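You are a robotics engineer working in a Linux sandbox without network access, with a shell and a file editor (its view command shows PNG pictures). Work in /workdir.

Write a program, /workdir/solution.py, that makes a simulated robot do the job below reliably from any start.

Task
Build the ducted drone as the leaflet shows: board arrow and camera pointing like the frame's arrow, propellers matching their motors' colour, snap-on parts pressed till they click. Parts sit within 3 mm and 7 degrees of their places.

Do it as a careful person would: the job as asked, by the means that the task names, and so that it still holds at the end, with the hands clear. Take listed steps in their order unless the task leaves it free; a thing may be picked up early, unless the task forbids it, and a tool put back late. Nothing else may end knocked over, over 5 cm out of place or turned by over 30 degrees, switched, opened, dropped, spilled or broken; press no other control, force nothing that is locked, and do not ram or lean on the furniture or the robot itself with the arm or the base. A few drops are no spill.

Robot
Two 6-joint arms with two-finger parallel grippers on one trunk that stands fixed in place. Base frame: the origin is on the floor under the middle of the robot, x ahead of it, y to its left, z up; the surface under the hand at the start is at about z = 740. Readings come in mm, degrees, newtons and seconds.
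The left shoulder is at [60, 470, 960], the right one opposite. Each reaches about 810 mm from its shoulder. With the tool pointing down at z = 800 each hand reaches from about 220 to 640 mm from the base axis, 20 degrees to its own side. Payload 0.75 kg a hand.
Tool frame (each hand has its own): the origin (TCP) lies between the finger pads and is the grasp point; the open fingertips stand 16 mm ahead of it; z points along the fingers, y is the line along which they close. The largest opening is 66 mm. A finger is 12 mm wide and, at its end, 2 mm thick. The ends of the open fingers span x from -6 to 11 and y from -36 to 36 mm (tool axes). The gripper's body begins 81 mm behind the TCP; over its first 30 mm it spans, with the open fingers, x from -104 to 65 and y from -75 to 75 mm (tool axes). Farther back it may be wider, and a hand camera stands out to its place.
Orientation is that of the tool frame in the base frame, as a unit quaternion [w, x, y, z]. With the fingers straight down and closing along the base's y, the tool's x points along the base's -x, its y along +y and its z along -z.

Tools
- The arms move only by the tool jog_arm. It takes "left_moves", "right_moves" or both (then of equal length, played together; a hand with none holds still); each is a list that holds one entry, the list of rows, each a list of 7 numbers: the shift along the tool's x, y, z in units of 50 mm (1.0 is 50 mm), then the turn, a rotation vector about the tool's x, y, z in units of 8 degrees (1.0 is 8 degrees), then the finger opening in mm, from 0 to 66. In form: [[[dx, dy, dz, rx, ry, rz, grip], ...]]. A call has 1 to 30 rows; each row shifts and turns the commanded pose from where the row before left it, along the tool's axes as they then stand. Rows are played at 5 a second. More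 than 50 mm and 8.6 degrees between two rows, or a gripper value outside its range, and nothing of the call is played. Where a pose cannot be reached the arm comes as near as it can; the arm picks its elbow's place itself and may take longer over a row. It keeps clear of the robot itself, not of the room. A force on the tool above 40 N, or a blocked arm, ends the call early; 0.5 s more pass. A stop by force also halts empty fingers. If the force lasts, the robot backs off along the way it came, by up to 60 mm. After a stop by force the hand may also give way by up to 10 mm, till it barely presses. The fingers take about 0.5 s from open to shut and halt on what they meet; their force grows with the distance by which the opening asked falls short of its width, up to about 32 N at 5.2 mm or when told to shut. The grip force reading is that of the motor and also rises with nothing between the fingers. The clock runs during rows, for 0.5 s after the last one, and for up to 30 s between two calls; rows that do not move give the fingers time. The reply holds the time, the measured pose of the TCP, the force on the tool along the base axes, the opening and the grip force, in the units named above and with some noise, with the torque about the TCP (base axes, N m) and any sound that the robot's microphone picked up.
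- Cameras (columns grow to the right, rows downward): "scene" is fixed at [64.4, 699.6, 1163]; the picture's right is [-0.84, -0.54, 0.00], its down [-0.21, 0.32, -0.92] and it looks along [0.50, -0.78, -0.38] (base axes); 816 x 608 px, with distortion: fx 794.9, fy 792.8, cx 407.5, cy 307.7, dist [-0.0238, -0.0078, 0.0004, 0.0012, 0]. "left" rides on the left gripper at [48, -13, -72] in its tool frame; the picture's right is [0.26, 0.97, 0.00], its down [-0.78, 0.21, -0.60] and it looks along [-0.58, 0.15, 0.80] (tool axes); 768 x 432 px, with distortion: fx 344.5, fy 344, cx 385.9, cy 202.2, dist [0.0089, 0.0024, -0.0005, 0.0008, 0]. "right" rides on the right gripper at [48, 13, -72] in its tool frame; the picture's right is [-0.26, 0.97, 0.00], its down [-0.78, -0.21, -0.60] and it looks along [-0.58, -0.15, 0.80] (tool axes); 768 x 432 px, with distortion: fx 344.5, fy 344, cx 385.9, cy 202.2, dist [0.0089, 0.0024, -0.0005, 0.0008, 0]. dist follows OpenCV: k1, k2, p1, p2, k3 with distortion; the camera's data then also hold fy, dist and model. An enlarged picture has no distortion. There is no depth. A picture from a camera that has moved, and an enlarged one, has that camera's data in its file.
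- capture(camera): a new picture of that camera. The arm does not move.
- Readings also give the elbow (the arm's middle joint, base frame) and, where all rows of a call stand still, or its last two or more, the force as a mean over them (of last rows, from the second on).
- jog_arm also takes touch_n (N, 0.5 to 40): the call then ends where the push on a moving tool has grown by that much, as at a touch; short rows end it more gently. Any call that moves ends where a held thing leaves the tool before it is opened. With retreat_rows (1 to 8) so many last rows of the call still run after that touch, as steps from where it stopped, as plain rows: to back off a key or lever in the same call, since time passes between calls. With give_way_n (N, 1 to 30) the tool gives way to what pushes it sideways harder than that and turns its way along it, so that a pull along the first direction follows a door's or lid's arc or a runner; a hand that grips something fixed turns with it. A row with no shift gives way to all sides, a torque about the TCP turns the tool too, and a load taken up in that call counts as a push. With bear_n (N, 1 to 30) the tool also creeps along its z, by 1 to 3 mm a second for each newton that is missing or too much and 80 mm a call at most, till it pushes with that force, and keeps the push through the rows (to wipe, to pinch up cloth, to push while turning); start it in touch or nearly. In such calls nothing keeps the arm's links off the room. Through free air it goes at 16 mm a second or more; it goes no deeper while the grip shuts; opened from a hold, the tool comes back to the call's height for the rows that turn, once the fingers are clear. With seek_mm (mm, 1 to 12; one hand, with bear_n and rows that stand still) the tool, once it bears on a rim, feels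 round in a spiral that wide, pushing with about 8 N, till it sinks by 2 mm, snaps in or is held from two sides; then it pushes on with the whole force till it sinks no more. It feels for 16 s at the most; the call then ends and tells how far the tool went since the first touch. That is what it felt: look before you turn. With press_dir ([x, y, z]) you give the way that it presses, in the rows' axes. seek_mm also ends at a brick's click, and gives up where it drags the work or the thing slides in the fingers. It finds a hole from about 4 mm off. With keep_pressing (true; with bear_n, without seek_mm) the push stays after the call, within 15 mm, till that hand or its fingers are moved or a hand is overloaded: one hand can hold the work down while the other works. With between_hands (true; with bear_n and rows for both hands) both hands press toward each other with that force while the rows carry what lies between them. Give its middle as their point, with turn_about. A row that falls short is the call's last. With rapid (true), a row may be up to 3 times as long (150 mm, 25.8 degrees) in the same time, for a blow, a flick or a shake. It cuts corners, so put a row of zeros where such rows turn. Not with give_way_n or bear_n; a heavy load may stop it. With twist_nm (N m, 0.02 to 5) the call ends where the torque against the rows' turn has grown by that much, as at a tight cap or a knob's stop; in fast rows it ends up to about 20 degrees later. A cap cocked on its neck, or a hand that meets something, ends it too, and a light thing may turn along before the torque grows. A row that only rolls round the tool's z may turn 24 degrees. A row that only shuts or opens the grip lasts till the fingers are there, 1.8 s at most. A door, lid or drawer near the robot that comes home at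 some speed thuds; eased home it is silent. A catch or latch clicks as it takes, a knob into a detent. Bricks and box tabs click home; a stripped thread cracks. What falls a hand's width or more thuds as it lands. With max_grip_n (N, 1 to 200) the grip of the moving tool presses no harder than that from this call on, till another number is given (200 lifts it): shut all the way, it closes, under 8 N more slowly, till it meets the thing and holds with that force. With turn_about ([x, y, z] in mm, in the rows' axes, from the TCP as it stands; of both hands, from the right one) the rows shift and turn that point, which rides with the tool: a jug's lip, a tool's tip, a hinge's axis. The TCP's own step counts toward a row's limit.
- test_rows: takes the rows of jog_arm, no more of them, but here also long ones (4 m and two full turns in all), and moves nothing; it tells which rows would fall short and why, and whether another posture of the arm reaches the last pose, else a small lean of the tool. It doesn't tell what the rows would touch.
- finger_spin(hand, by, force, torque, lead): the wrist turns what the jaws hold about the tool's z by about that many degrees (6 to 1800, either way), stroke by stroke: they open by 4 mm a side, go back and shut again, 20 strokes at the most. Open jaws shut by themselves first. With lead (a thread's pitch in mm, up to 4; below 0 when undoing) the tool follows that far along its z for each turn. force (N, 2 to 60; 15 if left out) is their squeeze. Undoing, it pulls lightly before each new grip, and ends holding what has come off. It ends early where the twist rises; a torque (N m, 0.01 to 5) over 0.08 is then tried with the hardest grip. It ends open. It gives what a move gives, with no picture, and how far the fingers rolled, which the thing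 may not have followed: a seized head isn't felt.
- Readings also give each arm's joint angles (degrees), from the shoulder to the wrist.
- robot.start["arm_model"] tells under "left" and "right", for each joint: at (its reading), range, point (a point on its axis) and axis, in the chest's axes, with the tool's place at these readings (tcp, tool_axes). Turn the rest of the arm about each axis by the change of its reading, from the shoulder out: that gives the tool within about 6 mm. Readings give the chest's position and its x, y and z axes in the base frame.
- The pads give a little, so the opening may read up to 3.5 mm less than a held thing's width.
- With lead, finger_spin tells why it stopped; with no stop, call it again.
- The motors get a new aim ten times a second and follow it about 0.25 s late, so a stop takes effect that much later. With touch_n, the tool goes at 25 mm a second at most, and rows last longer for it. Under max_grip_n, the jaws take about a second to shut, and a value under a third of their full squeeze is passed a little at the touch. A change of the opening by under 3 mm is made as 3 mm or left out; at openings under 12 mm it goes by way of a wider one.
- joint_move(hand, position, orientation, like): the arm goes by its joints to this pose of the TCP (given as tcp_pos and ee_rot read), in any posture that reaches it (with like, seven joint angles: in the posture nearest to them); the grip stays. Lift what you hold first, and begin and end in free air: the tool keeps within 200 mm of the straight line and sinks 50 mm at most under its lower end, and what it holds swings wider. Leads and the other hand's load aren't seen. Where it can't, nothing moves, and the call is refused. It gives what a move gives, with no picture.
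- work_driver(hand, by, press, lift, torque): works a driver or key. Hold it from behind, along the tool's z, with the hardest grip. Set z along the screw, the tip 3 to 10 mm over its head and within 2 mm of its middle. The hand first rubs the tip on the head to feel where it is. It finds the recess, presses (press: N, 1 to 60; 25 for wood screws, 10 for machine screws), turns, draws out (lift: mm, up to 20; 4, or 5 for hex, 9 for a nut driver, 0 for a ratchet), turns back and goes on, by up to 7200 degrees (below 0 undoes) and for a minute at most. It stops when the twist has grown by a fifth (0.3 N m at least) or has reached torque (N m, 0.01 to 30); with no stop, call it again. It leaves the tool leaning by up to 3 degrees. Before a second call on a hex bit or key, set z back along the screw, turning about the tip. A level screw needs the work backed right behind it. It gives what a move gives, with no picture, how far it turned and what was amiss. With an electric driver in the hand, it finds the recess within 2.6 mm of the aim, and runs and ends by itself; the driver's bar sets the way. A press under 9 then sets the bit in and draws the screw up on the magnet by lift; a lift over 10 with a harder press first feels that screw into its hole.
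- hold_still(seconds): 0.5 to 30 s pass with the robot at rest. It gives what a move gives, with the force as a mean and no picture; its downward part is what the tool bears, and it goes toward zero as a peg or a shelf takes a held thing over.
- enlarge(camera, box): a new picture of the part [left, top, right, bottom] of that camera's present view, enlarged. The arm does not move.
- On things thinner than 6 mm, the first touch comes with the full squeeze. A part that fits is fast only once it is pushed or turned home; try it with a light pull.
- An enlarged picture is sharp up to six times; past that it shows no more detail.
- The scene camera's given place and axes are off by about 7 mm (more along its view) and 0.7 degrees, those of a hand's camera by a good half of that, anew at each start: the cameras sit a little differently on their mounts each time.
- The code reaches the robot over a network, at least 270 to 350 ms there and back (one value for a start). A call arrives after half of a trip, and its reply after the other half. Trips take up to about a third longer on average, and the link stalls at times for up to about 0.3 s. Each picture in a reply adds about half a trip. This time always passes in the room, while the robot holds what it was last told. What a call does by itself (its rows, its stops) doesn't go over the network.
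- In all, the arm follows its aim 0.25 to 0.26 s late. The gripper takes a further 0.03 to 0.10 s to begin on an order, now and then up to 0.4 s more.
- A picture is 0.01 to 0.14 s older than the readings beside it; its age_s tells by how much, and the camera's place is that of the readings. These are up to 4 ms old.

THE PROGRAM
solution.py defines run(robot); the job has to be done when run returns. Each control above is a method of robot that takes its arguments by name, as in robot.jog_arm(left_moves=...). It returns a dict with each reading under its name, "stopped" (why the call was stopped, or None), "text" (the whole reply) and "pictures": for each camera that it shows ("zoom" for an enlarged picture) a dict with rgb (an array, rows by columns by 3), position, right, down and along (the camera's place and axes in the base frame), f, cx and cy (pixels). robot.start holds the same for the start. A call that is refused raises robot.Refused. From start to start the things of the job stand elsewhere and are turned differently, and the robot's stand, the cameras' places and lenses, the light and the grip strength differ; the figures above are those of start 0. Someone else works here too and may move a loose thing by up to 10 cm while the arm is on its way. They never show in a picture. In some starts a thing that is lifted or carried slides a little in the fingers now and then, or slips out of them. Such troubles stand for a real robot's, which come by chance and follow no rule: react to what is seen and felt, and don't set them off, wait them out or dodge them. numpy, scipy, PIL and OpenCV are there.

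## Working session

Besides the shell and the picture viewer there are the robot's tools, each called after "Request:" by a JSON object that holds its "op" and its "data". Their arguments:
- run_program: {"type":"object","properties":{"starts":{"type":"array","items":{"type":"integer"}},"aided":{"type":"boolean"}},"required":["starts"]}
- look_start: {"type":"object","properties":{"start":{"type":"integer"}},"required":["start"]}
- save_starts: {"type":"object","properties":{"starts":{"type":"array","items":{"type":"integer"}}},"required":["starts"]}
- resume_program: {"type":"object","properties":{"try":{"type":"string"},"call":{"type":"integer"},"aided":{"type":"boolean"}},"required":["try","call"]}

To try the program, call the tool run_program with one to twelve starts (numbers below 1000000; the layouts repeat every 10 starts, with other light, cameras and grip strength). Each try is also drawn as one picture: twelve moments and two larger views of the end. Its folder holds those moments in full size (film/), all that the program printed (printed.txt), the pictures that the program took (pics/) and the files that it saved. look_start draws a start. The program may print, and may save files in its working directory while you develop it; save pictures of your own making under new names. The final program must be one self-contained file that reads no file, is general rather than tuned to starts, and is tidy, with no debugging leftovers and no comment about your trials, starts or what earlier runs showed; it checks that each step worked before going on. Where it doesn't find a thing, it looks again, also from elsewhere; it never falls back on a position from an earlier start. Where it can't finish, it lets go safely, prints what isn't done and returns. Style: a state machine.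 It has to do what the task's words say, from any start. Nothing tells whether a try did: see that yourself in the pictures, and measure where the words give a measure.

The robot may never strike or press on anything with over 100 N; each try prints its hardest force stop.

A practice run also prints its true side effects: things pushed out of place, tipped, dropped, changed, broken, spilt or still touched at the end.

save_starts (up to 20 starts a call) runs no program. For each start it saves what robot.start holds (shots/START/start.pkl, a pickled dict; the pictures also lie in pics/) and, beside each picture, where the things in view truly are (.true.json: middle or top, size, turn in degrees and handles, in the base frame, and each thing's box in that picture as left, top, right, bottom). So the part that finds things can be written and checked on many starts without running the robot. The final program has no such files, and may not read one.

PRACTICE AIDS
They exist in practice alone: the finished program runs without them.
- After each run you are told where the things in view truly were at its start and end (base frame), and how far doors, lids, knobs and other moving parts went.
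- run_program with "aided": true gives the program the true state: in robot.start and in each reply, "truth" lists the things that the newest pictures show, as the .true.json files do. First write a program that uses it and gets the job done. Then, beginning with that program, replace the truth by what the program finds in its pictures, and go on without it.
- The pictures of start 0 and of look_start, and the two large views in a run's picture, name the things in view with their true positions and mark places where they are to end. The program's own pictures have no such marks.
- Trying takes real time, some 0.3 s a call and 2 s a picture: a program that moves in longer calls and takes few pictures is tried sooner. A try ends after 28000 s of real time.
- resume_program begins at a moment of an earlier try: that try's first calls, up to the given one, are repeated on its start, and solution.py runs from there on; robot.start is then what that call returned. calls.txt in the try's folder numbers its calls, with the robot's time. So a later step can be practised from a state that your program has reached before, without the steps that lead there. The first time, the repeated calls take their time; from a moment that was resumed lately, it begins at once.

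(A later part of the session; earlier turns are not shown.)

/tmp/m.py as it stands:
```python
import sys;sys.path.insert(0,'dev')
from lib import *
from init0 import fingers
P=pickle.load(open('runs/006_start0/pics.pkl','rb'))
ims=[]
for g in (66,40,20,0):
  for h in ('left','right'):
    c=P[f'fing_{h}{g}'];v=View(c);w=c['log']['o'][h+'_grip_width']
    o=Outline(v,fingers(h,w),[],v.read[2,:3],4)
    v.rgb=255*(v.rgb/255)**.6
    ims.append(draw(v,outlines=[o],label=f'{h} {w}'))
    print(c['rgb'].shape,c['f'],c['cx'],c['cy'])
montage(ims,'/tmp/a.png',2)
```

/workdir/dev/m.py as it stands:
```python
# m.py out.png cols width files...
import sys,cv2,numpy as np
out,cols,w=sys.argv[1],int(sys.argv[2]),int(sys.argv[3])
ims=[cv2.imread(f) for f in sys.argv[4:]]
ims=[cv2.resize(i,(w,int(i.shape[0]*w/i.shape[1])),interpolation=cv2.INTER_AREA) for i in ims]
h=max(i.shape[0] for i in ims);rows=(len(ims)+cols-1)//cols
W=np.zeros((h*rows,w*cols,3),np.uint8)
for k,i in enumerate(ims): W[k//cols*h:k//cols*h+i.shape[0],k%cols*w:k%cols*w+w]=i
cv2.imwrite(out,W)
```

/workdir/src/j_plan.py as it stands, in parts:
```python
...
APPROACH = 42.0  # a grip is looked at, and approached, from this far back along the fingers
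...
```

Request:
{"op": "run_program", "data": {"starts": [14,15,16,10], "aided": true}}

```text
start 14: the program ran to its end; ended at 2456 s after 1534 calls; force stops 0; side effects: none; picture: runs/018_start14/film.png
truly, at the start (base frame, mm): ducted drone frame middle [531.0, -91.0, 756.0], turned -72.0 degrees; flight board middle [461.0, -423.0, 746.0], turned -55.0 degrees; propeller duct middle [477.0, 100.0, 753.0], turned -82.0 degrees; propeller duct middle [462.0, -289.0, 753.0], turned -76.0 degrees; propeller duct middle [652.0, -268.0, 753.0], turned -99.0 degrees; propeller duct middle [649.0, 67.0, 753.0], turned -80.0 degrees; push-on propeller middle [353.0, 142.0, 748.0], turned -113.0 degrees; push-on propeller middle [456.0, 228.0, 748.0], turned -74.0 degrees; push-on propeller middle [649.0, 202.0, 748.0], turned -79.0 degrees; push-on propeller middle [553.0, 250.0, 748.0], turned -71.0 degrees; camera canopy middle [632.0, -401.0, 754.0], turned -84.0 degrees; clip-in battery middle [520.0, -418.0, 749.0], turned 7.0 degrees; video antenna middle [553.0, 145.0, 762.0], turned -69.0 degrees; thumb nut middle [450.0, 337.0, 746.0], turned -90.0 degrees; spacer middle [450.0, 387.0, 752.0], turned -90.0 degrees; thumb nut middle [508.0, 337.0, 746.0], turned -90.0 degrees
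truly, at the end (base frame, mm): ducted drone frame middle [412.0, -179.0, 756.0], turned -50.0 degrees; propeller duct middle [333.0, -170.0, 760.0], turned -138.0 degrees; propeller duct middle [408.0, -259.0, 760.0], turned -50.0 degrees; propeller duct middle [491.0, -189.0, 760.0], turned -50.0 degrees; propeller duct middle [416.0, -100.0, 760.0], turned -140.0 degrees; push-on propeller middle [333.0, -170.0, 772.0], turned -50.0 degrees; push-on propeller middle [408.0, -259.0, 772.0], turned 130.0 degrees; push-on propeller middle [491.0, -189.0, 772.0], turned 129.0 degrees; push-on propeller middle [416.0, -100.0, 772.0], turned 130.0 degrees; camera canopy middle [412.0, -180.0, 762.0], turned -50.0 degrees; clip-in battery middle [412.0, -179.0, 780.0], turned 130.0 degrees; video antenna middle [450.0, -148.0, 770.0], turned -53.0 degrees; spacer middle [450.0, 387.0, 752.0], turned -90.0 degrees; thumb nut middle [450.0, 337.0, 746.0], turned -90.0 degrees; top plate middle [480.0, 475.0, 748.0], turned -95.0 degrees; thumb nut middle [508.0, 337.0, 746.0], turned -90.0 degrees
The drone is built.

start 15: the program ran to its end; ended at 2092 s after 1429 calls; force stops 0; side effects: none; picture: runs/018_start15/film.png
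truly, at the start (base frame, mm): ducted drone frame middle [561.0, -122.0, 756.0], turned -91.0 degrees; flight board middle [324.0, -356.0, 746.0], turned -79.0 degrees; propeller duct middle [398.0, 54.0, 753.0], turned -67.0 degrees; propeller duct middle [402.0, -255.0, 753.0], turned -68.0 degrees; propeller duct middle [578.0, -258.0, 753.0], turned -92.0 degrees; propeller duct middle [520.0, 81.0, 753.0], turned -76.0 degrees; push-on propeller middle [322.0, 196.0, 748.0], turned -50.0 degrees; push-on propeller middle [607.0, 242.0, 748.0], turned -98.0 degrees; push-on propeller middle [612.0, 90.0, 748.0], turned -101.0 degrees; push-on propeller middle [479.0, 225.0, 748.0], turned -109.0 degrees; camera canopy middle [610.0, -416.0, 754.0], turned -89.0 degrees; clip-in battery middle [547.0, -366.0, 749.0], turned 6.0 degrees; video antenna middle [662.0, 257.0, 762.0], turned -63.0 degrees; thumb nut middle [450.0, 337.0, 746.0], turned -90.0 degrees; thumb nut middle [508.0, 337.0, 746.0], turned -90.0 degrees; spacer middle [450.0, 387.0, 752.0], turned -90.0 degrees
truly, at the end (base frame, mm): ducted drone frame middle [418.0, -169.0, 756.0], turned -49.0 degrees; propeller duct middle [496.0, -177.0, 760.0], turned -139.0 degrees; propeller duct middle [339.0, -160.0, 760.0], turned -49.0 degrees; propeller duct middle [415.0, -248.0, 760.0], turned -49.0 degrees; propeller duct middle [421.0, -89.0, 760.0], turned -49.0 degrees; push-on propeller middle [339.0, -160.0, 772.0], turned 131.0 degrees; push-on propeller middle [421.0, -89.0, 772.0], turned 131.0 degrees; push-on propeller middle [496.0, -177.0, 772.0], turned 131.0 degrees; push-on propeller middle [415.0, -248.0, 772.0], turned 132.0 degrees; camera canopy middle [417.0, -169.0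, 762.0], turned -49.0 degrees; clip-in battery middle [418.0, -169.0, 780.0], turned -49.0 degrees; video antenna middle [455.0, -137.0, 770.0], turned -49.0 degrees; spacer middle [450.0, 387.0, 752.0], turned -90.0 degrees; thumb nut middle [450.0, 337.0, 746.0], turned -90.0 degrees; top plate middle [480.0, 475.0, 748.0], turned -95.0 degrees; spacer middle [508.0, 387.0, 752.0], turned -90.0 degrees
The drone is built.

start 16: the program ran to its end; ended at 2200 s after 1469 calls; force stops 0; side effects: none; picture: runs/018_start16/film.png
truly, at the start (base frame, mm): ducted drone frame middle [524.0, -111.0, 756.0], turned -86.0 degrees; flight board middle [324.0, -291.0, 746.0], turned -79.0 degrees; propeller duct middle [439.0, 102.0, 753.0], turned -65.0 degrees; propeller duct middle [490.0, -264.0, 753.0], turned -66.0 degrees; propeller duct middle [676.0, -264.0, 753.0], turned -98.0 degrees; propeller duct middle [573.0, 108.0, 753.0], turned -103.0 degrees; push-on propeller middle [358.0, 222.0, 748.0], turned -91.0 degrees; push-on propeller middle [571.0, 213.0, 748.0], turned -90.0 degrees; push-on propeller middle [620.0, 216.0, 748.0], turned -89.0 degrees; push-on propeller middle [468.0, 240.0, 748.0], turned -101.0 degrees; camera canopy middle [607.0, -360.0, 754.0], turned -82.0 degrees; clip-in battery middle [504.0, -418.0, 749.0], turned -13.0 degrees; video antenna middle [678.0, 191.0, 762.0], turned -68.0 degrees; thumb nut middle [450.0, 337.0, 746.0], turned -90.0 degrees; thumb nut middle [508.0, 337.0, 746.0], turned -90.0 degrees; spacer middle [450.0, 387.0, 752.0], turned -90.0 degrees
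truly, at the end (base frame, mm): ducted drone frame middle [416.0, -175.0, 756.0], turned -50.0 degrees; propeller duct middle [337.0, -165.0, 760.0], turned -51.0 degrees; propeller duct middle [411.0, -255.0, 760.0], turned -50.0 degrees; propeller duct middle [420.0, -96.0, 760.0], turned -50.0 degrees; propeller duct middle [494.0, -185.0, 760.0], turned -141.0 degrees; push-on propeller middle [337.0, -165.0, 772.0], turned 129.0 degrees; push-on propeller middle [420.0, -96.0, 772.0], turned 130.0 degrees; push-on propeller middle [494.0, -185.0, 772.0], turned 129.0 degrees; push-on propeller middle [411.0, -255.0, 772.0], turned 130.0 degrees; camera canopy middle [415.0, -176.0, 762.0], turned -50.0 degrees; clip-in battery middle [416.0, -175.0, 780.0], turned -50.0 degrees; video antenna middle [453.0, -144.0, 770.0], turned -140.0 degrees; spacer middle [450.0, 387.0, 752.0], turned -90.0 degrees; thumb nut middle [450.0, 337.0, 746.0], turned -90.0 degrees; top plate middle [480.0, 475.0, 748.0], turned -95.0 degrees; spacer middle [508.0, 387.0, 752.0], turned -90.0 degrees
The drone is built.

start 10: the program ran to its end; ended at 2040 s after 1379 calls; force stops 0; side effects: none; picture: runs/018_start10/film.png
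truly, at the start (base frame, mm): ducted drone frame middle [528.0, -92.0, 756.0], turned -90.0 degrees; flight board middle [426.0, -342.0, 746.0], turned -57.0 degrees; propeller duct middle [377.0, 72.0, 753.0], turned -97.0 degrees; propeller duct middle [385.0, -189.0, 753.0], turned -73.0 degrees; propeller duct middle [618.0, -285.0, 753.0], turned -90.0 degrees; propeller duct middle [545.0, 60.0, 753.0], turned -61.0 degrees; push-on propeller middle [428.0, 254.0, 748.0], turned -90.0 degrees; push-on propeller middle [579.0, 239.0, 748.0], turned -93.0 degrees; push-on propeller middle [636.0, 209.0, 748.0], turned -112.0 degrees; push-on propeller middle [521.0, 200.0, 748.0], turned -127.0 degrees; camera canopy middle [683.0, -406.0, 754.0], turned -90.0 degrees; clip-in battery middle [515.0, -414.0, 749.0], turned -4.0 degrees; video antenna middle [708.0, 199.0, 762.0], turned -86.0 degrees; thumb nut middle [450.0, 337.0, 746.0], turned -90.0 degrees; spacer middle [450.0, 387.0, 752.0], turned -90.0 degrees; thumb nut middle [508.0, 337.0, 746.0], turned -90.0 degrees
truly, at the end (base frame, mm): ducted drone frame middle [415.0, -176.0, 756.0], turned -52.0 degrees; propeller duct middle [493.0, -188.0, 760.0], turned -142.0 degrees; propeller duct middle [408.0, -255.0, 760.0], turned -52.0 degrees; propeller duct middle [336.0, -163.0, 760.0], turned -52.0 degrees; propeller duct middle [421.0, -97.0, 760.0], turned -142.0 degrees; push-on propeller middle [336.0, -163.0, 772.0], turned 128.0 degrees; push-on propeller middle [421.0, -97.0, 772.0], turned 129.0 degrees; push-on propeller middle [493.0, -188.0, 772.0], turned 128.0 degrees; push-on propeller middle [408.0, -255.0, 772.0], turned 129.0 degrees; camera canopy middle [414.0,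 -176.0, 762.0], turned -52.0 degrees; clip-in battery middle [415.0, -176.0, 780.0], turned -52.0 degrees; video antenna middle [453.0, -145.0, 770.0], turned 179.0 degrees; spacer middle [450.0, 387.0, 752.0], turned -90.0 degrees; thumb nut middle [450.0, 337.0, 746.0], turned -90.0 degrees; spacer middle [508.0, 387.0, 752.0], turned -90.0 degrees; top plate middle [480.0, 475.0, 748.0], turned -95.0 degrees
Setback: the orange propeller is not seen in the hand
The drone is built.
```

```bash
cd /workdir; cat > dev/drops.py <<'EOF'
import sys,re,glob
for run in sorted(sum((glob.glob(f'/workdir/runs/{a}*') for a in sys.argv[1:]),[])):
    print('==',run.split('/')[-1])
    for l in open(f'{run}/log.txt'):
        l=l.rstrip()
        if 'TUMBLED' in l: print('   ',re.sub(r' t=\S+ cpu=\S+| cost \S+ q \[.*?\]|array|APPROACH','',l))
        elif 'HUNT' in l: print('   ',re.sub(r'HUNT |propeller|\| truth','',l)[:150])
        elif ' drop ' in l or 'pop' in l or 'Not ' in l or 'No grip' in l or 'Error' in l: print(l[:120])
        elif 'Setback' in l and 'INJ' not in l: print(l[:110])
        elif l.startswith(('PUT_AWAY','GIVE')): print(l.split(' t=')[0])
EOF
python3 dev/drops.py 018
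```

```text
== 018_start10
  !c706 drop green propeller [521. 206. 748.]
      [106 c712 suspect green  0.73/1 0.73/0 0.73/0 0.73/1 0.73/0] at [522. 205. 747.] lean 1  [521.0, 201.0, 748.0] tilt 0 cpu 5
      [108 c714 confirm green  0.73/0 0.73/0 0.72/0 0.54/175] at [521. 205. 747.] lean 0  [521.0, 201.0, 748.0] tilt 0 cpu 0
      -> at [522. 206. 748.] lean 0  [521.0, 201.0, 748.0] tilt 0
  !c742 drop green propeller [523. 204. 749.]
      [111 c748 suspect green  0.71/2 0.71/1 0.70/2 0.70/2 0.70/2] at [521. 202. 747.] lean 2  [520.0, 197.0, 748.0] tilt 0 cpu 3
      [113 c750 confirm green  0.73/0 0.73/0 0.52/170 0.17/46 0.14/152] at [521. 202. 747.] lean 0  [520.0, 197.0, 748.0] tilt 0 cpu 0
      -> at [521. 202. 748.] lean 0  [520.0, 197.0, 748.0] tilt 0
Setback: the orange propeller is not seen in the hand
PUT_AWAY c1009
  !c1292 drop antenna [708. 201. 745.]
      [177 c1299 suspect antenna 0.48/1 0.40/9 0.34/30 0.27/14 0.25/21] at [321.  -6. 761.] lean 1  [326.0, -10.0, 762.0] tilt 0 cpu 1
      [179 c1301 confirm antenna 0.48/1 0.22/5 0.16/23] at [320.  -7. 762.] lean 1  [326.0, -10.0, 762.0] tilt 0 cpu 0
      -> at [321.  -7. 763.] lean 0  [326.0, -10.0, 762.0] tilt 0
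== 018_start14
  !c79 drop duct [ 465. -283.  748.]
      [42 c89 suspect duct 0.75/1 0.73/1 0.65/2 0.63/0 0.63/0] at [ 466. -284.  753.] lean 1  [462.0, -289.0, 753.0] tilt 0 cpu 9
      [44 c91 confirm duct 0.75/0 0.59/0] at [ 467. -284.  753.] lean 0  [462.0, -289.0, 753.0] tilt 0 cpu 0
      -> at [ 466. -283.  753.] lean 0  [462.0, -289.0, 753.0] tilt 0
  !c330 drop duct [ 517. -321.  784.]
      [77 c338 suspect duct 0.40/167 0.34/165 0.34/165 0.24/6 0.23/69] at [ 443. -273.  762.] lean 167  [437.0, -278.0, 765.0] tilt 17 cpu 14
      [78 c340 confirm duct 0.29/164 0.25/163] at [ 441. -275.  767.] lean 164  [437.0, -278.0, 765.0] tilt 17 cpu 0
      -> rejected
      [79 c343 suspect duct 0.35/167 0.35/165 0.34/167 0.30/166 0.23/90] at [ 442. -275.  762.] lean 167  [437.0, -278.0, 765.0] tilt 17 cpu 29
      [80 c344 suspect duct 0.73/16 0.27/110 0.27/110 0.26/111 0.26/110] at [ 440. -273.  765.] lean 16  [437.0, -278.0, 765.0] tilt 17 cpu 29
      [82 c346 confirm duct 0.74/16] at [ 441. -273.  765.] lean 16  [437.0, -278.0, 765.0] tilt 17 cpu 0
      -> at [ 441. -273.  765.] lean 16  [437.0, -278.0, 765.0] tilt 17
     c346 right duct at [ 437.64 -271.56] roll -9 lean 16 -> seat TUMBLED 16 w 27.1 slack 5.2
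  !c489 drop duct [ 334. -159.  795.]
      [99 c495 suspect duct 0.39/0 0.34/2 0.32/3 0.21/70 0.20/67] at [ 333. -168.  760.] lean 0  [329.0, -172.0, 761.0] tilt 0 cpu 15
      [101 c497 confirm duct 0.51/0 0.40/0] at [ 333. -167.  760.] lean 0  [329.0, -172.0, 761.0] tilt 0 cpu 0
      -> at [ 333. -167.  760.] lean 0  [329.0, -172.0, 761.0] tilt 0
     c497 right duct at [ 332.94 -167.27] roll 6 lean 0 -> seat TUMBLED 0 w 27.1 slack 2.5
  !c931 drop orange propeller [ 333. -160.  801.]
      [148 c937 suspect orange  0.51/21 0.51/21 0.51/21 0.50/21 0.35/170] at [ 340. -155.  765.] lean 21  [338.0, -159.0, 766.0] tilt 21 cpu 6
      [150 c939 confirm orange  0.57/21 0.21/171 0.21/53 0.17/94 0.15/137] at [ 340. -155.  766.] lean 21  [338.0, -159.0, 766.0] tilt 21 cpu 0
      -> at [ 340. -155.  766.] lean 21  [338.0, -159.0, 766.0] tilt 21
     c939 right orange propeller at [ 338.79 -152.55] roll -33 lean 14 -> (([ 370., -350.]), 0) TUMBLED 21 w 12.9 slack 4.5
  !c1068 drop orange propeller [647. 205. 791.]
      [165 c1074 suspect orange  0.79/0 0.79/0 0.79/0 0.75/1 0.72/1] at [437.  71. 748.] lean 0  [436.0, 68.0, 748.0] tilt 0 cpu 2
      [167 c1076 confirm orange  0.80/1 0.80/0 0.17/68 0.03/112 0.00/179] at [437.  70. 749.] lean 1  [436.0, 68.0, 748.0] tilt 0 cpu 0
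      -> at [437.  70. 748.] lean 0  [436.0, 68.0, 748.0] tilt 0
  !c1219 drop green propeller [326.  -5. 771.]
      [182 c1226 suspect green  0.63/1 0.63/1 0.63/1 0.63/1 0.63/1] at [327.  -1. 745.] lean 1  [324.0, -6.0, 748.0] tilt 0 cpu 2
      [184 c1228 confirm green  0.58/0] at [326.  -2. 746.] lean 0  [324.0, -6.0, 748.0] tilt 0 cpu 0
      -> at [327.  -3. 748.] lean 0  [324.0, -6.0, 748.0] tilt 0
  !c1398 drop antenna [557. 149. 751.]
      [203 c1405 suspect antenna 0.59/0 0.44/12 0.43/4 0.39/27 0.37/10] at [390.  37. 759.] lean 0  [386.0, 33.0, 762.0] tilt 0 cpu 1
      [205 c1407 confirm antenna 0.53/0 0.20/26] at [389.  37. 760.] lean 0  [386.0, 33.0, 762.0] tilt 0 cpu 0
      -> at [389.  36. 763.] lean 0  [386.0, 33.0, 762.0] tilt 0
== 018_start15
  !c309 drop canopy [ 411. -174.  764.]
      [87 c316 suspect canopy 0.69/0 0.68/0 0.67/0 0.59/2 0.44/14] at [ 411. -176.  763.] lean 0  [413.0, -172.0, 763.0] tilt 0 cpu 20
      [89 c318 confirm canopy 0.68/0 0.66/0 0.19/134 0.18/140 0.10/113] at [ 411. -176.  763.] lean 0  [413.0, -172.0, 763.0] tilt 0 cpu 1
      -> at [ 411. -176.  763.] lean 0  [413.0, -172.0, 763.0] tilt 0
     c321 right canopy at [ 411.1  -175.81] roll -1 lean 0 -> seat TUMBLED 0 w 43 slack 4.4
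  !c979 drop orange propeller [615.  88. 753.]
      [165 c986 suspect orange  0.61/1 0.61/1 0.61/1 0.61/1 0.60/1] at [350.   4. 746.] lean 1  [350.0, 8.0, 748.0] tilt 0 cpu 3
      [167 c988 confirm orange  0.54/0] at [349.   2. 748.] lean 0  [350.0, 8.0, 748.0] tilt 0 cpu 0
      -> at [349.   2. 748.] lean 0  [350.0, 8.0, 748.0] tilt 0
  !c1090 drop green propeller [610. 239. 750.]
      [178 c1097 suspect green  0.65/1 0.56/175 0.32/42 0.31/112 0.23/88] at [324. -12. 747.] lean 1  [325.0, -8.0, 748.0] tilt 0 cpu 3
      [180 c1099 confirm green  0.56/0 0.16/119 0.11/52 0.00/180] at [323. -12. 748.] lean 0  [325.0, -8.0, 748.0] tilt 0 cpu 0
      -> at [323. -12. 748.] lean 0  [325.0, -8.0, 748.0] tilt 0
  !c1197 drop battery [ 541. -375.  773.]
      [191 c1203 suspect battery 0.82/1 0.81/1 0.69/175 0.68/174 0.68/106] at [ 491. -284.  747.] lean 1  [495.0, -277.0, 749.0] tilt 0 cpu 6
      [193 c1205 confirm battery 0.75/179 0.73/179 0.63/0 0.16/111 0.14/85] at [ 490. -283.  748.] lean 179  [495.0, -277.0, 749.0] tilt 0 cpu 0
      -> at [ 490. -283.  749.] lean 0  [495.0, -277.0, 749.0] tilt 0
  !c1233 drop battery [ 414. -169.  804.]
      [196 c1239 suspect battery 0.44/125 0.43/92 0.38/106 0.35/105 0.34/106] at [ 393. -146.  781.] lean 125  [410.0, -153.0, 784.0] tilt 10 cpu 6
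      [197 c1241 confirm battery 0.17/109 0.17/93 0.16/110 0.16/126 0.12/107] at [ 400. -136.  779.] lean 109  [410.0, -153.0, 784.0] tilt 10 cpu 0
      -> rejected
      [198 c1244 suspect battery 0.62/17 0.49/73 0.49/159 0.47/88 0.45/131] at [ 408. -160.  784.] lean 17  [410.0, -153.0, 784.0] tilt 10 cpu 6
      [200 c1246 confirm battery 0.71/12 0.63/157 0.37/129 0.25/73 0.21/132] at [ 406. -159.  786.] lean 12  [410.0, -153.0, 784.0] tilt 10 cpu 0
      -> at [ 406. -159.  786.] lean 12  [410.0, -153.0, 784.0] tilt 10
     c1246 right battery at [ 407.25 -160.87] roll -9 lean 12 -> seat TUMBLED 12 w 18.5 slack 9.3
== 018_start16
  !c165 drop frame [ 522. -108.  750.]
      [63 c171 suspect frame 0.55/1 0.53/2 0.29/2 0.27/12 0.20/16] at [ 522. -110.  759.] lean 1  [525.0, -110.0, 756.0] tilt 0 cpu 15
      [65 c173 confirm frame 0.56/0] at [ 522. -109.  757.] lean 0  [525.0, -110.0, 756.0] tilt 0 cpu 0
      -> at [ 522. -108.  757.] lean 0  [525.0, -110.0, 756.0] tilt 0
  !c248 drop flight board [ 321. -290.  739.]
      [74 c254 suspect flight board 0.62/1 0.62/1 0.49/3 0.49/3 0.22/65] at [ 321. -290.  746.] lean 1  [323.0, -292.0, 746.0] tilt 0 cpu 5
      [76 c256 confirm flight board 0.53/1 0.42/0 0.41/0] at [ 321. -290.  747.] lean 1  [323.0, -292.0, 746.0] tilt 0 cpu 0
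      -> at [ 321. -290.  746.] lean 0  [323.0, -292.0, 746.0] tilt 0
  !c411 drop duct [ 557. -273.  780.]
      [98 c417 suspect duct 0.20/137 0.00/140 0.00/140 0.00/169 0.00/173] at [ 449. -259.  784.] lean 137  [484.0, -262.0, 753.0] tilt 0 cpu 28
      [99 c418 suspect duct 0.68/0 0.67/0 0.56/0 0.56/0 0.56/0] at [ 482. -260.  754.] lean 0  [484.0, -262.0, 753.0] tilt 0 cpu 28
      [101 c420 confirm duct 0.74/0 0.32/175] at [ 482. -261.  753.] lean 0  [484.0, -262.0, 753.0] tilt 0 cpu 0
      -> at [ 482. -261.  753.] lean 0  [484.0, -262.0, 753.0] tilt 0
  !c456 drop duct [ 480. -262.  782.]
      [104 c462 suspect duct 0.74/5 0.60/4 0.59/4 0.46/2 0.43/1] at [ 462. -258.  757.] lean 5  [465.0, -260.0, 757.0] tilt 5 cpu 14
      [106 c464 confirm duct 0.73/5 0.00/174] at [ 462. -258.  757.] lean 5  [465.0, -260.0, 757.0] tilt 5 cpu 0
      -> at [ 462. -258.  757.] lean 5  [465.0, -260.0, 757.0] tilt 5
     c464 right duct at [ 461.27 -258.32] roll -8 lean 5 -> seat TUMBLED 5 w 27.1 slack 23.3
  !c556 drop duct [441. 103. 747.]
      [117 c563 suspect duct 0.18/86 0.18/172 0.17/172 0.17/88 0.14/173] at [347.  10. 778.] lean 86  [366.0, 35.0, 753.0] tilt 0 cpu 14
      [118 c564 suspect duct 0.37/3 0.36/63 0.36/4 0.33/4 0.32/4] at [364.  36. 751.] lean 3  [366.0, 35.0, 753.0] tilt 0 cpu 14
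      [120 c566 confirm duct 0.54/1 0.13/63] at [364.  36. 753.] lean 1  [366.0, 35.0, 753.0] tilt 0 cpu 0
      -> at [363.  36. 753.] lean 0  [366.0, 35.0, 753.0] tilt 0
  !c895 drop green propeller [472. 241. 750.]
      [156 c902 suspect green  0.62/1 0.62/1 0.62/1 0.62/1 0.62/1] at [340.  20. 745.] lean 1  [342.0, 17.0, 748.0] tilt 0 cpu 3
      [158 c904 confirm green  0.54/0 0.00/179] at [340.  18. 748.] lean 0  [342.0, 17.0, 748.0] tilt 0 cpu 0
      -> at [340.  18. 748.] lean 0  [342.0, 17.0, 748.0] tilt 0
```

```bash
cd /workdir; grep -n "not seen in the hand" -B8 -A14 runs/018_start10/log.txt | cut -c1-200; grep -h " hand ok" runs/018_start10/log.txt | sed -E 's/ n=.*held//' | awk '{print}' | cut -c1-100 | head -60
```

```text
392-GRASP c980 t=1439.2 cpu=55 
393-   glide to 26.0 c981: 33.8(-0.5,0.4) 33.6(-0.8,0.4) 33.3(-1.7,-0.4) 31.8(-1.1,-0.5) 28.3(0.7,-0.3) 25.0(2.3,0.1) ang [-0.03 -0.22  0.14]
394-  [139 c987 l orange propeller table ok 0.81] n=487 span=0.0 step [0.19 0.29 0.04] [0.05 0.05 0.02] sd [0.09 0.03 0.13] m=4
395-   glide to 12.0 c987: 24.7(2.4,0.0) 21.9(0.8,0.6) 19.5(1.8,1.0) 18.5(-0.3,-0.3) 16.0(-0.1,0.1) 14.3(0.3,0.1) 11.7(-0.0,-0.3) ang [-0.12 -0.08  0.12]
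396-   glide to 0.0 c993: 11.7(-0.0,-0.3) 10.0(-1.2,0.2) 9.1(-0.9,-0.2) 8.2(-1.0,0.2) 6.3(-1.0,0.5) 3.4(0.4,0.7) 0.9(1.5,0.1) -0.7(0.9,0.3) ang [-0.13 -0.09  0.25]
397-CARRY c1001 t=1439.2 cpu=55 
398-  [140 c1005 l orange propeller hand FAIL 0.07] n=365 span=0.0 step [ 1.69 -1.56  1.15] [-0.24 -1.64 -2.33] sd [0.33 0.17 0.4 ] m=5 held [0. 0. 0. 0. 0. 0.]
399-  [141 c1006 l orange propeller hand FAIL 0.05/0.08/0.04] n=319 span=8 step [ 0.07 -0.22  0.6 ] [ 0.33 -3.45 -0.96] sd [0.47 0.26 0.56] m=1 held [0. 0. 0. 0. 0. 0.]
400:Setback: the orange propeller is not seen in the hand
401-RECOVER c1006 t=1439.2 cpu=55 
402-  [142 c1007 l orange propeller hand FAIL 0.04] n=382 span=0.0 step [-0.69  0.68  2.45] [10.32  7.42 -4.92] sd [0.33 0.18 0.38] m=4 held [0. 0. 0. 0. 0. 0.]
403-  [143 c1008 l orange propeller hand FAIL 0.05/0.08/0.04] n=326 span=8 step [-0.02 -0.11  0.61] [ 1.43 -3.12 -0.96] sd [0.47 0.24 0.56] m=1 held [0. 0. 0. 0. 0. 0.]
404-PUT_AWAY c1009 t=1439.2 cpu=55 
405-SET_DOWN c1010 t=1439.2 cpu=55 
406-   glide to -1.0 c1011: 17.9(-0.3,-0.7) 15.7(-0.7,0.7) 13.8(-0.5,0.5) 11.7(0.4,0.4) 10.4(0.7,0.5) 7.6(1.0,0.1) 5.2(0.3,-0.2) 3.1(-0.0,-0.2) 2.1(-0.7,-0.2) 0.3(-0.3,-0.0) -0.0(-0.4,-0.1) 0.0(-0.8,-
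407-  [144 c1027 l orange propeller table ok 0.69/0.17/0.69] n=181 span=45 step [ 2.17 -3.43 -0.39] [  0.07  -0.02 -10.31] sd [0.16 0.14 0.33] m=1
408-SURVEY c1027 t=1439.2 cpu=56 
409-CHOOSE c1027 t=1439.2 cpu=56 
410-APPROACH c1027 t=1439.2 cpu=56 right orange propeller at [322.53  15.77] roll 49 lean 0 cost 0.0 q [61. 55. 59.  0. 66. 49.] -> seat
411-  [145 c1031 r orange propeller table ok 0.68/0.17/0.68] n=154 span=23.37030579319046 step [-5.52 -1.57  0.02] [ 0.02 -0.08  0.8 ] sd [0.15 0.05 0.41] m=0
412-GRASP c1031 t=1523.5 cpu=56 
413-   glide to 26.0 c1032: 25.6(1.7,-4.0) ang [ 1.32 -0.41 -0.2 ]
414-  [146 c1033 r orange propeller table ok 0.65] n=287 span=0.0 step [-0.05  0.05  0.26] [ 0.01 -0.04  0.04] sd [0.11 0.04 0.23] m=0
  [34 c76 r duct hand ok 0.53] [ 0.1  -0.05  0.2  -0.19  0.35  0.1 ]
  [39 c119 r frame hand ok 0.69] [-0.12  0.02  0.04 -0.16 -0.11  0.05]
  [44 c179 r flight board hand ok 0.64] [-0.34  0.01 -0.8  -0.27 -0.41 -0.1 ]
  [46 c188 r flight board hand ok 0.69] [-0.32  0.02 -0.87 -0.27 -0.43 -0.08]
  [48 c204 r flight board hand ok 0.70] [-0.33  0.04 -0.97 -0.28 -0.59 -0.07]
  [54 c240 r canopy hand ok 0.53] [-0.72 -0.08  0.39  0.01 -0.17 -0.14]
  [58 c284 r canopy hand ok 0.54] [-0.48 -0.16 -0.99  0.29 -0.05  0.08]
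  [60 c293 r canopy hand ok 0.55] [-0.44 -0.16 -1.06  0.33 -0.03  0.12]
  [66 c343 r duct hand ok 0.58] [-0.15 -0.04 -0.8  -0.23  0.14 -0.33]
  [68 c351 r duct hand ok 0.59] [-0.14 -0.04 -0.86 -0.31  0.1  -0.32]
  [74 c405 r duct hand ok 0.53] [-0.27  0.05  0.29 -0.24 -0.17 -0.37]
  [76 c415 r duct hand ok 0.54] [-0.3   0.04  0.3  -0.22 -0.25 -0.38]
  [82 c472 l duct hand ok 0.49] [-0.17  0.11 -0.15 -0.12 -0.02 -0.32]
  [86 c519 r duct hand ok 0.65] [ 0.49  0.04 -1.12 -0.42  0.28 -0.04]
  [88 c528 r duct hand ok 0.68] [ 0.55  0.07 -1.26 -0.41  0.31 -0.01]
  [94 c582 l duct hand ok 0.49] [-0.49  0.25 -0.07  0.07 -0.14 -0.23]
  [98 c630 r duct hand ok 0.61] [-0.14 -0.02 -1.1  -0.48  0.01 -0.3 ]
  [100 c641 r duct hand ok 0.61] [-0.13 -0.01 -1.21 -0.57  0.06 -0.27]
  [116 c788 l green propeller hand ok 0.65] [-0.74  0.03 -2.33 -0.06 -0.59  0.28]
  [120 c831 r green propeller hand ok 0.68] [ 0.37  0.03 -0.64 -0.4  -0.11 -0.29]
  [122 c841 r green propeller hand ok 0.64] [ 0.32  0.09 -0.75 -0.56 -0.44 -0.43]
  [128 c892 l orange propeller hand ok 0.66] [-0.45 -0.03 -0.87  0.21 -1.   -0.46]
  [132 c943 r orange propeller hand ok 0.64] [-1.08  0.   -1.83 -0.53  0.63  0.25]
  [134 c954 r orange propeller hand ok 0.61] [-1.02  0.03 -1.99 -0.54  0.66  0.25]
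  [147 c1060 r orange propeller hand ok 0.73] [-0.59 -0.09 -3.33  0.71  1.05  0.2 ]
  [149 c1070 r orange propeller hand ok 0.71] [-0.48 -0.06 -3.65  0.79  0.78  0.19]
  [155 c1121 l green propeller hand ok 0.68] [ 0.01 -0.04 -0.51  0.32 -1.24  0.01]
  [159 c1167 r green propeller hand ok 0.73] [ 0.43  0.05 -0.39 -0.2  -0.03 -0.3 ]
  [161 c1177 r green propeller hand ok 0.67] [ 0.37  0.1  -0.58 -0.25 -0.24 -0.39]
  [167 c1230 r battery hand ok 0.59] [-0.26  0.25  1.65 -0.53  0.64  0.34]
  [169 c1238 r battery hand ok 0.55] [-0.34  0.25  1.8  -0.63  0.64  0.3 ]
  [182 c1332 r antenna hand ok 0.49] [-0.27 -0.22 -0.71  0.28  0.19  1.59]
  [184 c1342 r antenna hand ok 0.47] [-0.26 -0.22 -0.76  0.29  0.18  2.16]
```

```bash
cd /workdir; r=runs/018_start10; python3 dev/m.py /tmp/a.png 3 520 $r/v139.jpg $r/v140.jpg $r/v141.jpg $r/v144.jpg $r/v147.jpg $r/v179.jpg runs/018_start15/v193.jpg runs/018_start15/v196.jpg runs/018_start14/v150.jpg
```

```text
(no output)
```

View /tmp/a.png

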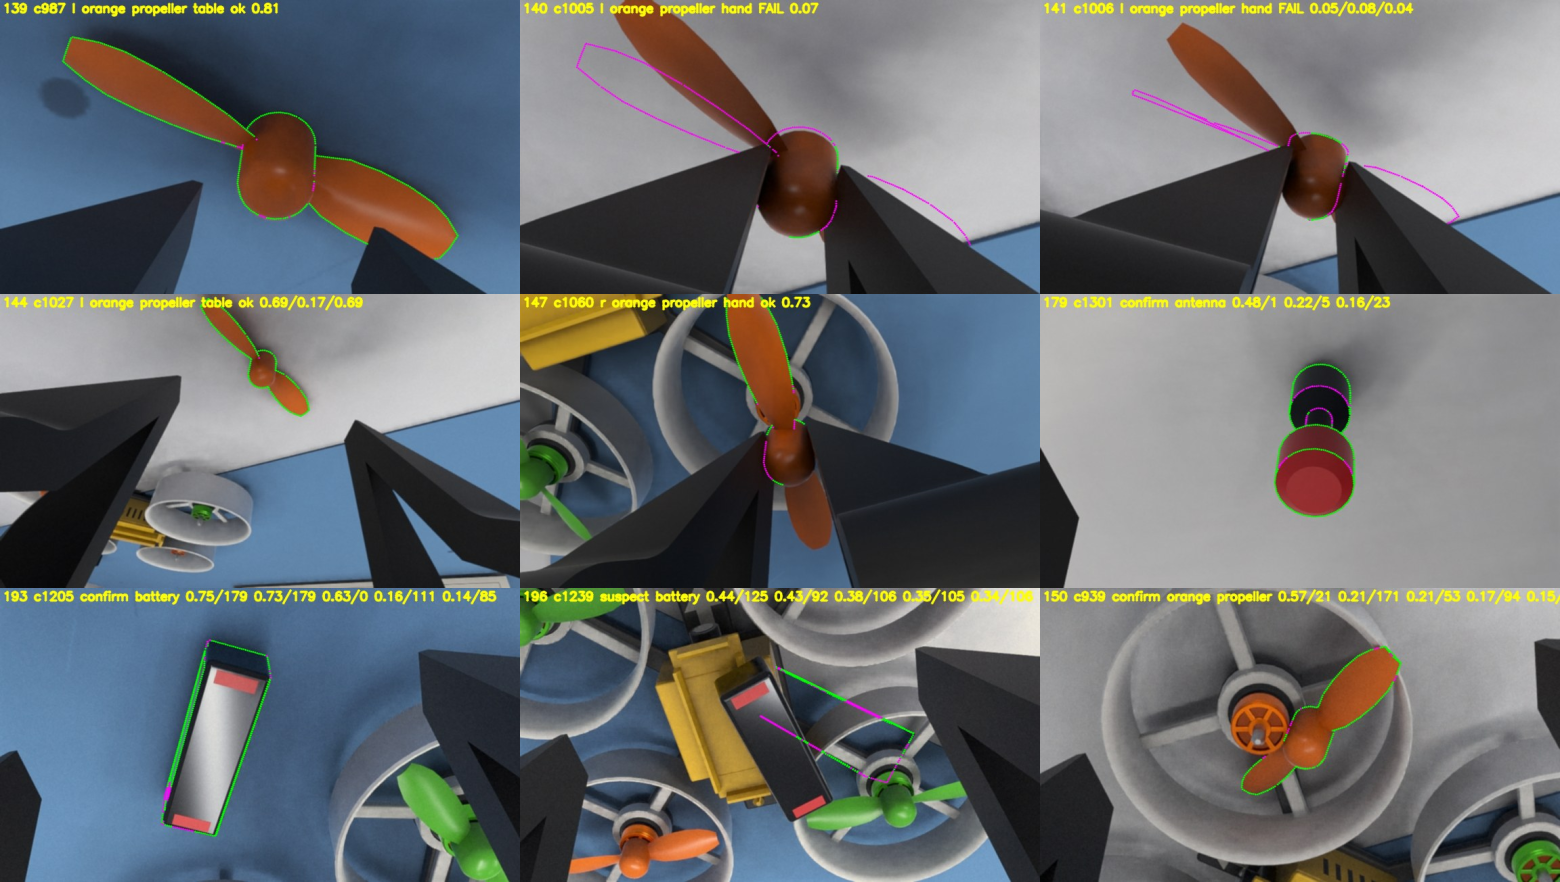

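```bash
cd /workdir; sed -n 412,432p runs/018_start10/log.txt | cut -c1-250; cat dev/mvs.py; python3 dev/mvs.py 018_start10 1028 1058
```

```text
GRASP c1031 t=1523.5 cpu=56 
   glide to 26.0 c1032: 25.6(1.7,-4.0) ang [ 1.32 -0.41 -0.2 ]
  [146 c1033 r orange propeller table ok 0.65] n=287 span=0.0 step [-0.05  0.05  0.26] [ 0.01 -0.04  0.04] sd [0.11 0.04 0.23] m=0
   glide to 12.0 c1033: 25.4(1.7,-4.3) 25.1(1.3,-1.4) 25.2(0.7,-1.4) 25.4(-0.2,-0.6) 25.5(-0.9,0.3) ang [ 0.46 -0.08 -0.18]
   glide to 0.0 c1037: 25.5(-0.9,0.3) 22.6(-0.2,0.2) 20.8(0.0,0.1) 20.6(-0.8,0.3) 18.7(-0.2,0.3) 18.1(-0.4,0.2) 16.7(-0.7,0.0) 13.3(0.7,-0.1) 12.8(0.2,-0.1) 12.4(-0.1,-0.1) 9.6(-0.2,0.7) 7.8(0.1,0.7) 5.8(0.7,0.3) 5.6(0.2,0.3) 4.7(0.0,0.5) 4.5(-0.6,0.
CARRY c1056 t=1556.4 cpu=56 
  [147 c1060 r orange propeller hand ok 0.73] n=151 span=0.0 step [ 0.21 -0.28  3.96] [ 0.37  1.21 -0.2 ] sd [0.07 0.12 0.25] m=9 held [-0.59 -0.09 -3.33  0.71  1.05  0.2 ]
ALIGN c1060 t=1565.5 cpu=56 
  [148 c1061 r frame table ok 0.68] n=3254 span=0.0 step [-0.22  0.02  0.25] [-0.02 -0.01  0.  ] sd [0.06 0.08 0.14] m=0
   glide to 21.0 c1062: 33.7(-1.4,-0.2) 29.9(-0.1,-0.1) 27.6(1.0,-0.1) 25.9(1.2,-0.0) 23.9(1.4,0.2) 22.1(0.9,0.2) 21.7(-0.4,0.1) 21.3(-0.5,0.1) ang [ 0.07 -0.34  0.43]
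  [149 c1070 r orange propeller hand ok 0.71] n=151 span=0.0 step [-0.09  0.21  0.53] [-0.27 -0.1   0.  ] sd [0.06 0.11 0.24] m=0 held [-0.48 -0.06 -3.65  0.79  0.78  0.19]
  [150 c1071 r frame table ok 0.70] n=3006 span=0.0 step [0.2  0.26 0.06] [-0.02 -0.02  0.02] sd [0.05 0.07 0.13] m=1
   glide to 10.0 c1071: 21.2(-0.4,0.1) 19.7(-0.1,0.0) 16.8(-0.4,-0.3) 15.3(-0.4,0.6) 13.3(-0.1,0.2) 12.0(-0.9,0.5) 9.2(0.0,0.2) ang [ 0.23 -0.2   0.39]
   glide to -3.0 c1077: 9.2(0.0,0.2) 7.8(0.6,0.3) 5.5(0.9,0.4) 4.4(0.2,0.3) 2.2(0.8,0.3) 1.2(0.8,0.3) 1.3(0.1,0.1) 1.2(0.0,0.2) 1.0(-0.3,0.1) ang [0.07 0.   0.29]
PRESS c1085 t=1596.6 cpu=57 
  !c1086 None ['heard: snap']
   bear c1086 moved [ 0.08 -0.05 -1.1 ] F [-5.86  0.26 18.76] 11.6 ['snap']
CHECK c1090 t=1605.7 cpu=57 
  [151 c1091 r frame table ok 0.68] n=3497 span=0.0 step [ 0.41 -0.24  0.05] [-0.01 -0.06  0.22] sd [0.05 0.07 0.14] m=0
  [152 c1092 r orange propeller on ok 0.77] n=261 span=0.0 step [-0.56  0.    0.67] [ 0.13  0.77 -0.29] sd [0.09 0.15 0.34] m=0
   seated orange propeller True [  0.05  -0.21   0.7    0.33   0.83 179.67]
import sys,pickle,numpy as np
np.set_printoptions(precision=2,suppress=True,linewidth=200)
run,a,b=sys.argv[1],int(sys.argv[2]),int(sys.argv[3]);side=sys.argv[4] if len(sys.argv)>4 else 'right'
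for c,n,k,o in pickle.load(open(f'/workdir/runs/{run}/log.pkl','rb'))['moves']:
    if a<=c<=b:
        r=np.array(k.get(side+'_moves',[[[0]*7]])[0])
        print(c,n,len(r),'cmd',r[:,:3].sum(0)*50,r[:,3:6].sum(0)*8,r[-1,6],'| t',o['t'],o[side+'_tcp_pos'],'F',o.get(side+'_mean force') or o[side+'_force'],'w',o[side+'_grip_width'],o[side+'_grasp_force'])
1028 jog_arm 1 cmd [0 0 0] [0 0 0] 0 | t 1516.0 [331.6, -403.2, 907.7] F [0.4, 0.3, 0.1] w 66.0 0.0
1029 jog_arm 20 cmd [-151.63  393.94  109.61] [-0.94 -0.48  2.82] 66.0 | t 1520.9 [336.3, 20.5, 802.9] F [-8.04, -14.25, 2.39] w 66.0 0.0
1030 jog_arm 9 cmd [-2.07 -0.02 -0.49] [ 0.24 -0.05 -0.04] 66.0 | t 1523.5 [339.7, 17.9, 795.9] F [6.36, 10.46, -0.65] w 66.0 0.1
1032 jog_arm 9 cmd [13.4   6.98  0.02] [-0.26 -0.43 -0.94] 24.9 | t 1526.7 [321.0, 20.7, 787.0] F [10.72, 21.49, -5.92] w 24.8 0.0
1034 jog_arm 2 cmd [-1.71 -1.55  2.02] [0. 0. 0.] 24.9 | t 1528.4 [323.5, 19.6, 786.6] F [10.3, 18.5, -6.0] w 24.8 0.1
1035 jog_arm 2 cmd [-0.66 -0.58  2.01] [0. 0. 0.] 24.9 | t 1529.6 [323.8, 20.1, 786.7] F [6.6, 11.6, -3.6] w 24.8 0.1
1036 jog_arm 2 cmd [-0.55 -0.67  2.01] [0. 0. 0.] 24.9 | t 1530.8 [324.8, 20.5, 786.9] F [6.6, 12.8, -2.6] w 24.8 0.1
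1037 jog_arm 2 cmd [ 0.03 -0.75  1.99] [0. 0. 0.] 24.9 | t 1532.0 [325.9, 20.6, 787.0] F [5.0, 11.1, -0.9] w 24.8 0.1
1038 jog_arm 2 cmd [ 0.57 -0.7   1.97] [0. 0. 0.] 24.9 | t 1533.3 [325.5, 19.4, 784.1] F [6.8, 12.5, -1.9] w 24.8 0.1
1039 jog_arm 2 cmd [ 0.32 -0.45  1.98] [0. 0. 0.] 24.9 | t 1534.5 [325.3, 18.9, 782.3] F [7.2, 13.1, -2.1] w 24.8 0.0
1040 jog_arm 2 cmd [ 0.21 -0.43  1.99] [0. 0. 0.] 24.9 | t 1535.7 [325.8, 19.4, 782.1] F [4.8, 10.8, -1.3] w 24.8 0.0
1041 jog_arm 2 cmd [ 0.55 -0.67  1.97] [0. 0. 0.] 24.9 | t 1536.9 [325.5, 18.4, 780.2] F [6.1, 11.7, -1.1] w 24.8 0.1
1042 jog_arm 2 cmd [ 0.34 -0.43  1.98] [0. 0. 0.] 24.9 | t 1538.2 [325.5, 18.5, 779.6] F [4.5, 7.4, -0.7] w 24.8 0.0
1043 jog_arm 2 cmd [ 0.39 -0.56  1.98] [0. 0. 0.] 24.9 | t 1539.5 [325.5, 18.5, 778.2] F [4.4, 9.0, 0.4] w 24.8 0.0
1044 jog_arm 2 cmd [ 0.44 -0.73  1.98] [0. 0. 0.] 24.9 | t 1540.7 [324.7, 16.6, 774.8] F [5.8, 9.0, 0.0] w 24.8 0.1
1045 jog_arm 2 cmd [-0.08 -0.22  2.  ] [0. 0. 0.] 24.9 | t 1541.9 [324.9, 16.9, 774.3] F [4.5, 8.8, 1.0] w 24.8 0.0
1046 jog_arm 2 cmd [ 0.07 -0.44  1.99] [0. 0. 0.] 24.9 | t 1543.1 [325.0, 17.0, 773.9] F [4.2, 7.1, 0.8] w 24.8 0.0
1047 jog_arm 2 cmd [ 0.16 -0.52  1.99] [0. 0. 0.] 24.9 | t 1544.4 [325.7, 16.1, 771.1] F [3.4, 7.1, -0.3] w 24.8 0.1
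1048 jog_arm 2 cmd [ 0.47 -0.36  1.98] [0. 0. 0.] 24.9 | t 1545.6 [325.6, 15.4, 769.3] F [3.3, 6.7, 0.4] w 24.8 0.1
1049 jog_arm 2 cmd [ 0.37 -0.25  1.99] [0. 0. 0.] 24.9 | t 1546.9 [324.9, 14.6, 767.3] F [4.2, 7.2, 0.4] w 24.8 0.1
1050 jog_arm 2 cmd [ 0.05 -0.09  2.  ] [0. 0. 0.] 24.9 | t 1548.2 [325.1, 15.0, 767.1] F [-0.8, -1.0, 2.1] w 24.8 0.1
1051 jog_arm 2 cmd [ 0.22 -0.3   1.99] [0. 0. 0.] 24.9 | t 1549.6 [325.4, 14.8, 766.2] F [0.0, 2.0, 3.1] w 24.8 0.1
1052 jog_arm 2 cmd [ 0.37 -0.28  1.99] [0. 0. 0.] 24.9 | t 1550.8 [325.7, 15.2, 766.0] F [0.3, 0.7, 3.6] w 24.8 0.0
1053 jog_arm 2 cmd [ 0.58 -0.49  1.98] [0. 0. 0.] 24.9 | t 1552.1 [325.5, 15.1, 764.2] F [1.8, 3.4, 2.5] w 24.8 0.0
1054 jog_arm 2 cmd [ 0.55 -0.67  1.97] [0. 0. 0.] 24.9 | t 1553.3 [325.6, 15.0, 763.3] F [0.3, 1.2, 4.2] w 24.8 0.0
1055 jog_arm 2 cmd [ 0.62 -0.67  1.97] [0. 0. 0.] 24.9 | t 1554.6 [324.4, 12.9, 759.8] F [2.0, 3.4, 3.0] w 24.8 0.0
1056 jog_arm 4 cmd [0. 0. 0.] [0. 0. 0.] 0.0 | t 1556.4 [324.1, 12.5, 758.8] F [-4.37, -7.21, 3.26] w 11.6 33.1
1057 jog_arm 6 cmd [ -2.07   4.16 -58.1 ] [-1.21 -1.   -0.02] 0.0 | t 1558.5 [322.2, 8.6, 798.1] F [2.1, 3.5, -7.7] w 11.6 32.2
1058 jog_arm 18 cmd [-208.97 -144.41   -4.83] [ 2.56 -0.44 63.88] 0.0 | t 1562.9 [497.4, -187.7, 823.1] F [-5.51, -3.97, 3.29] w 11.6 32.9
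```

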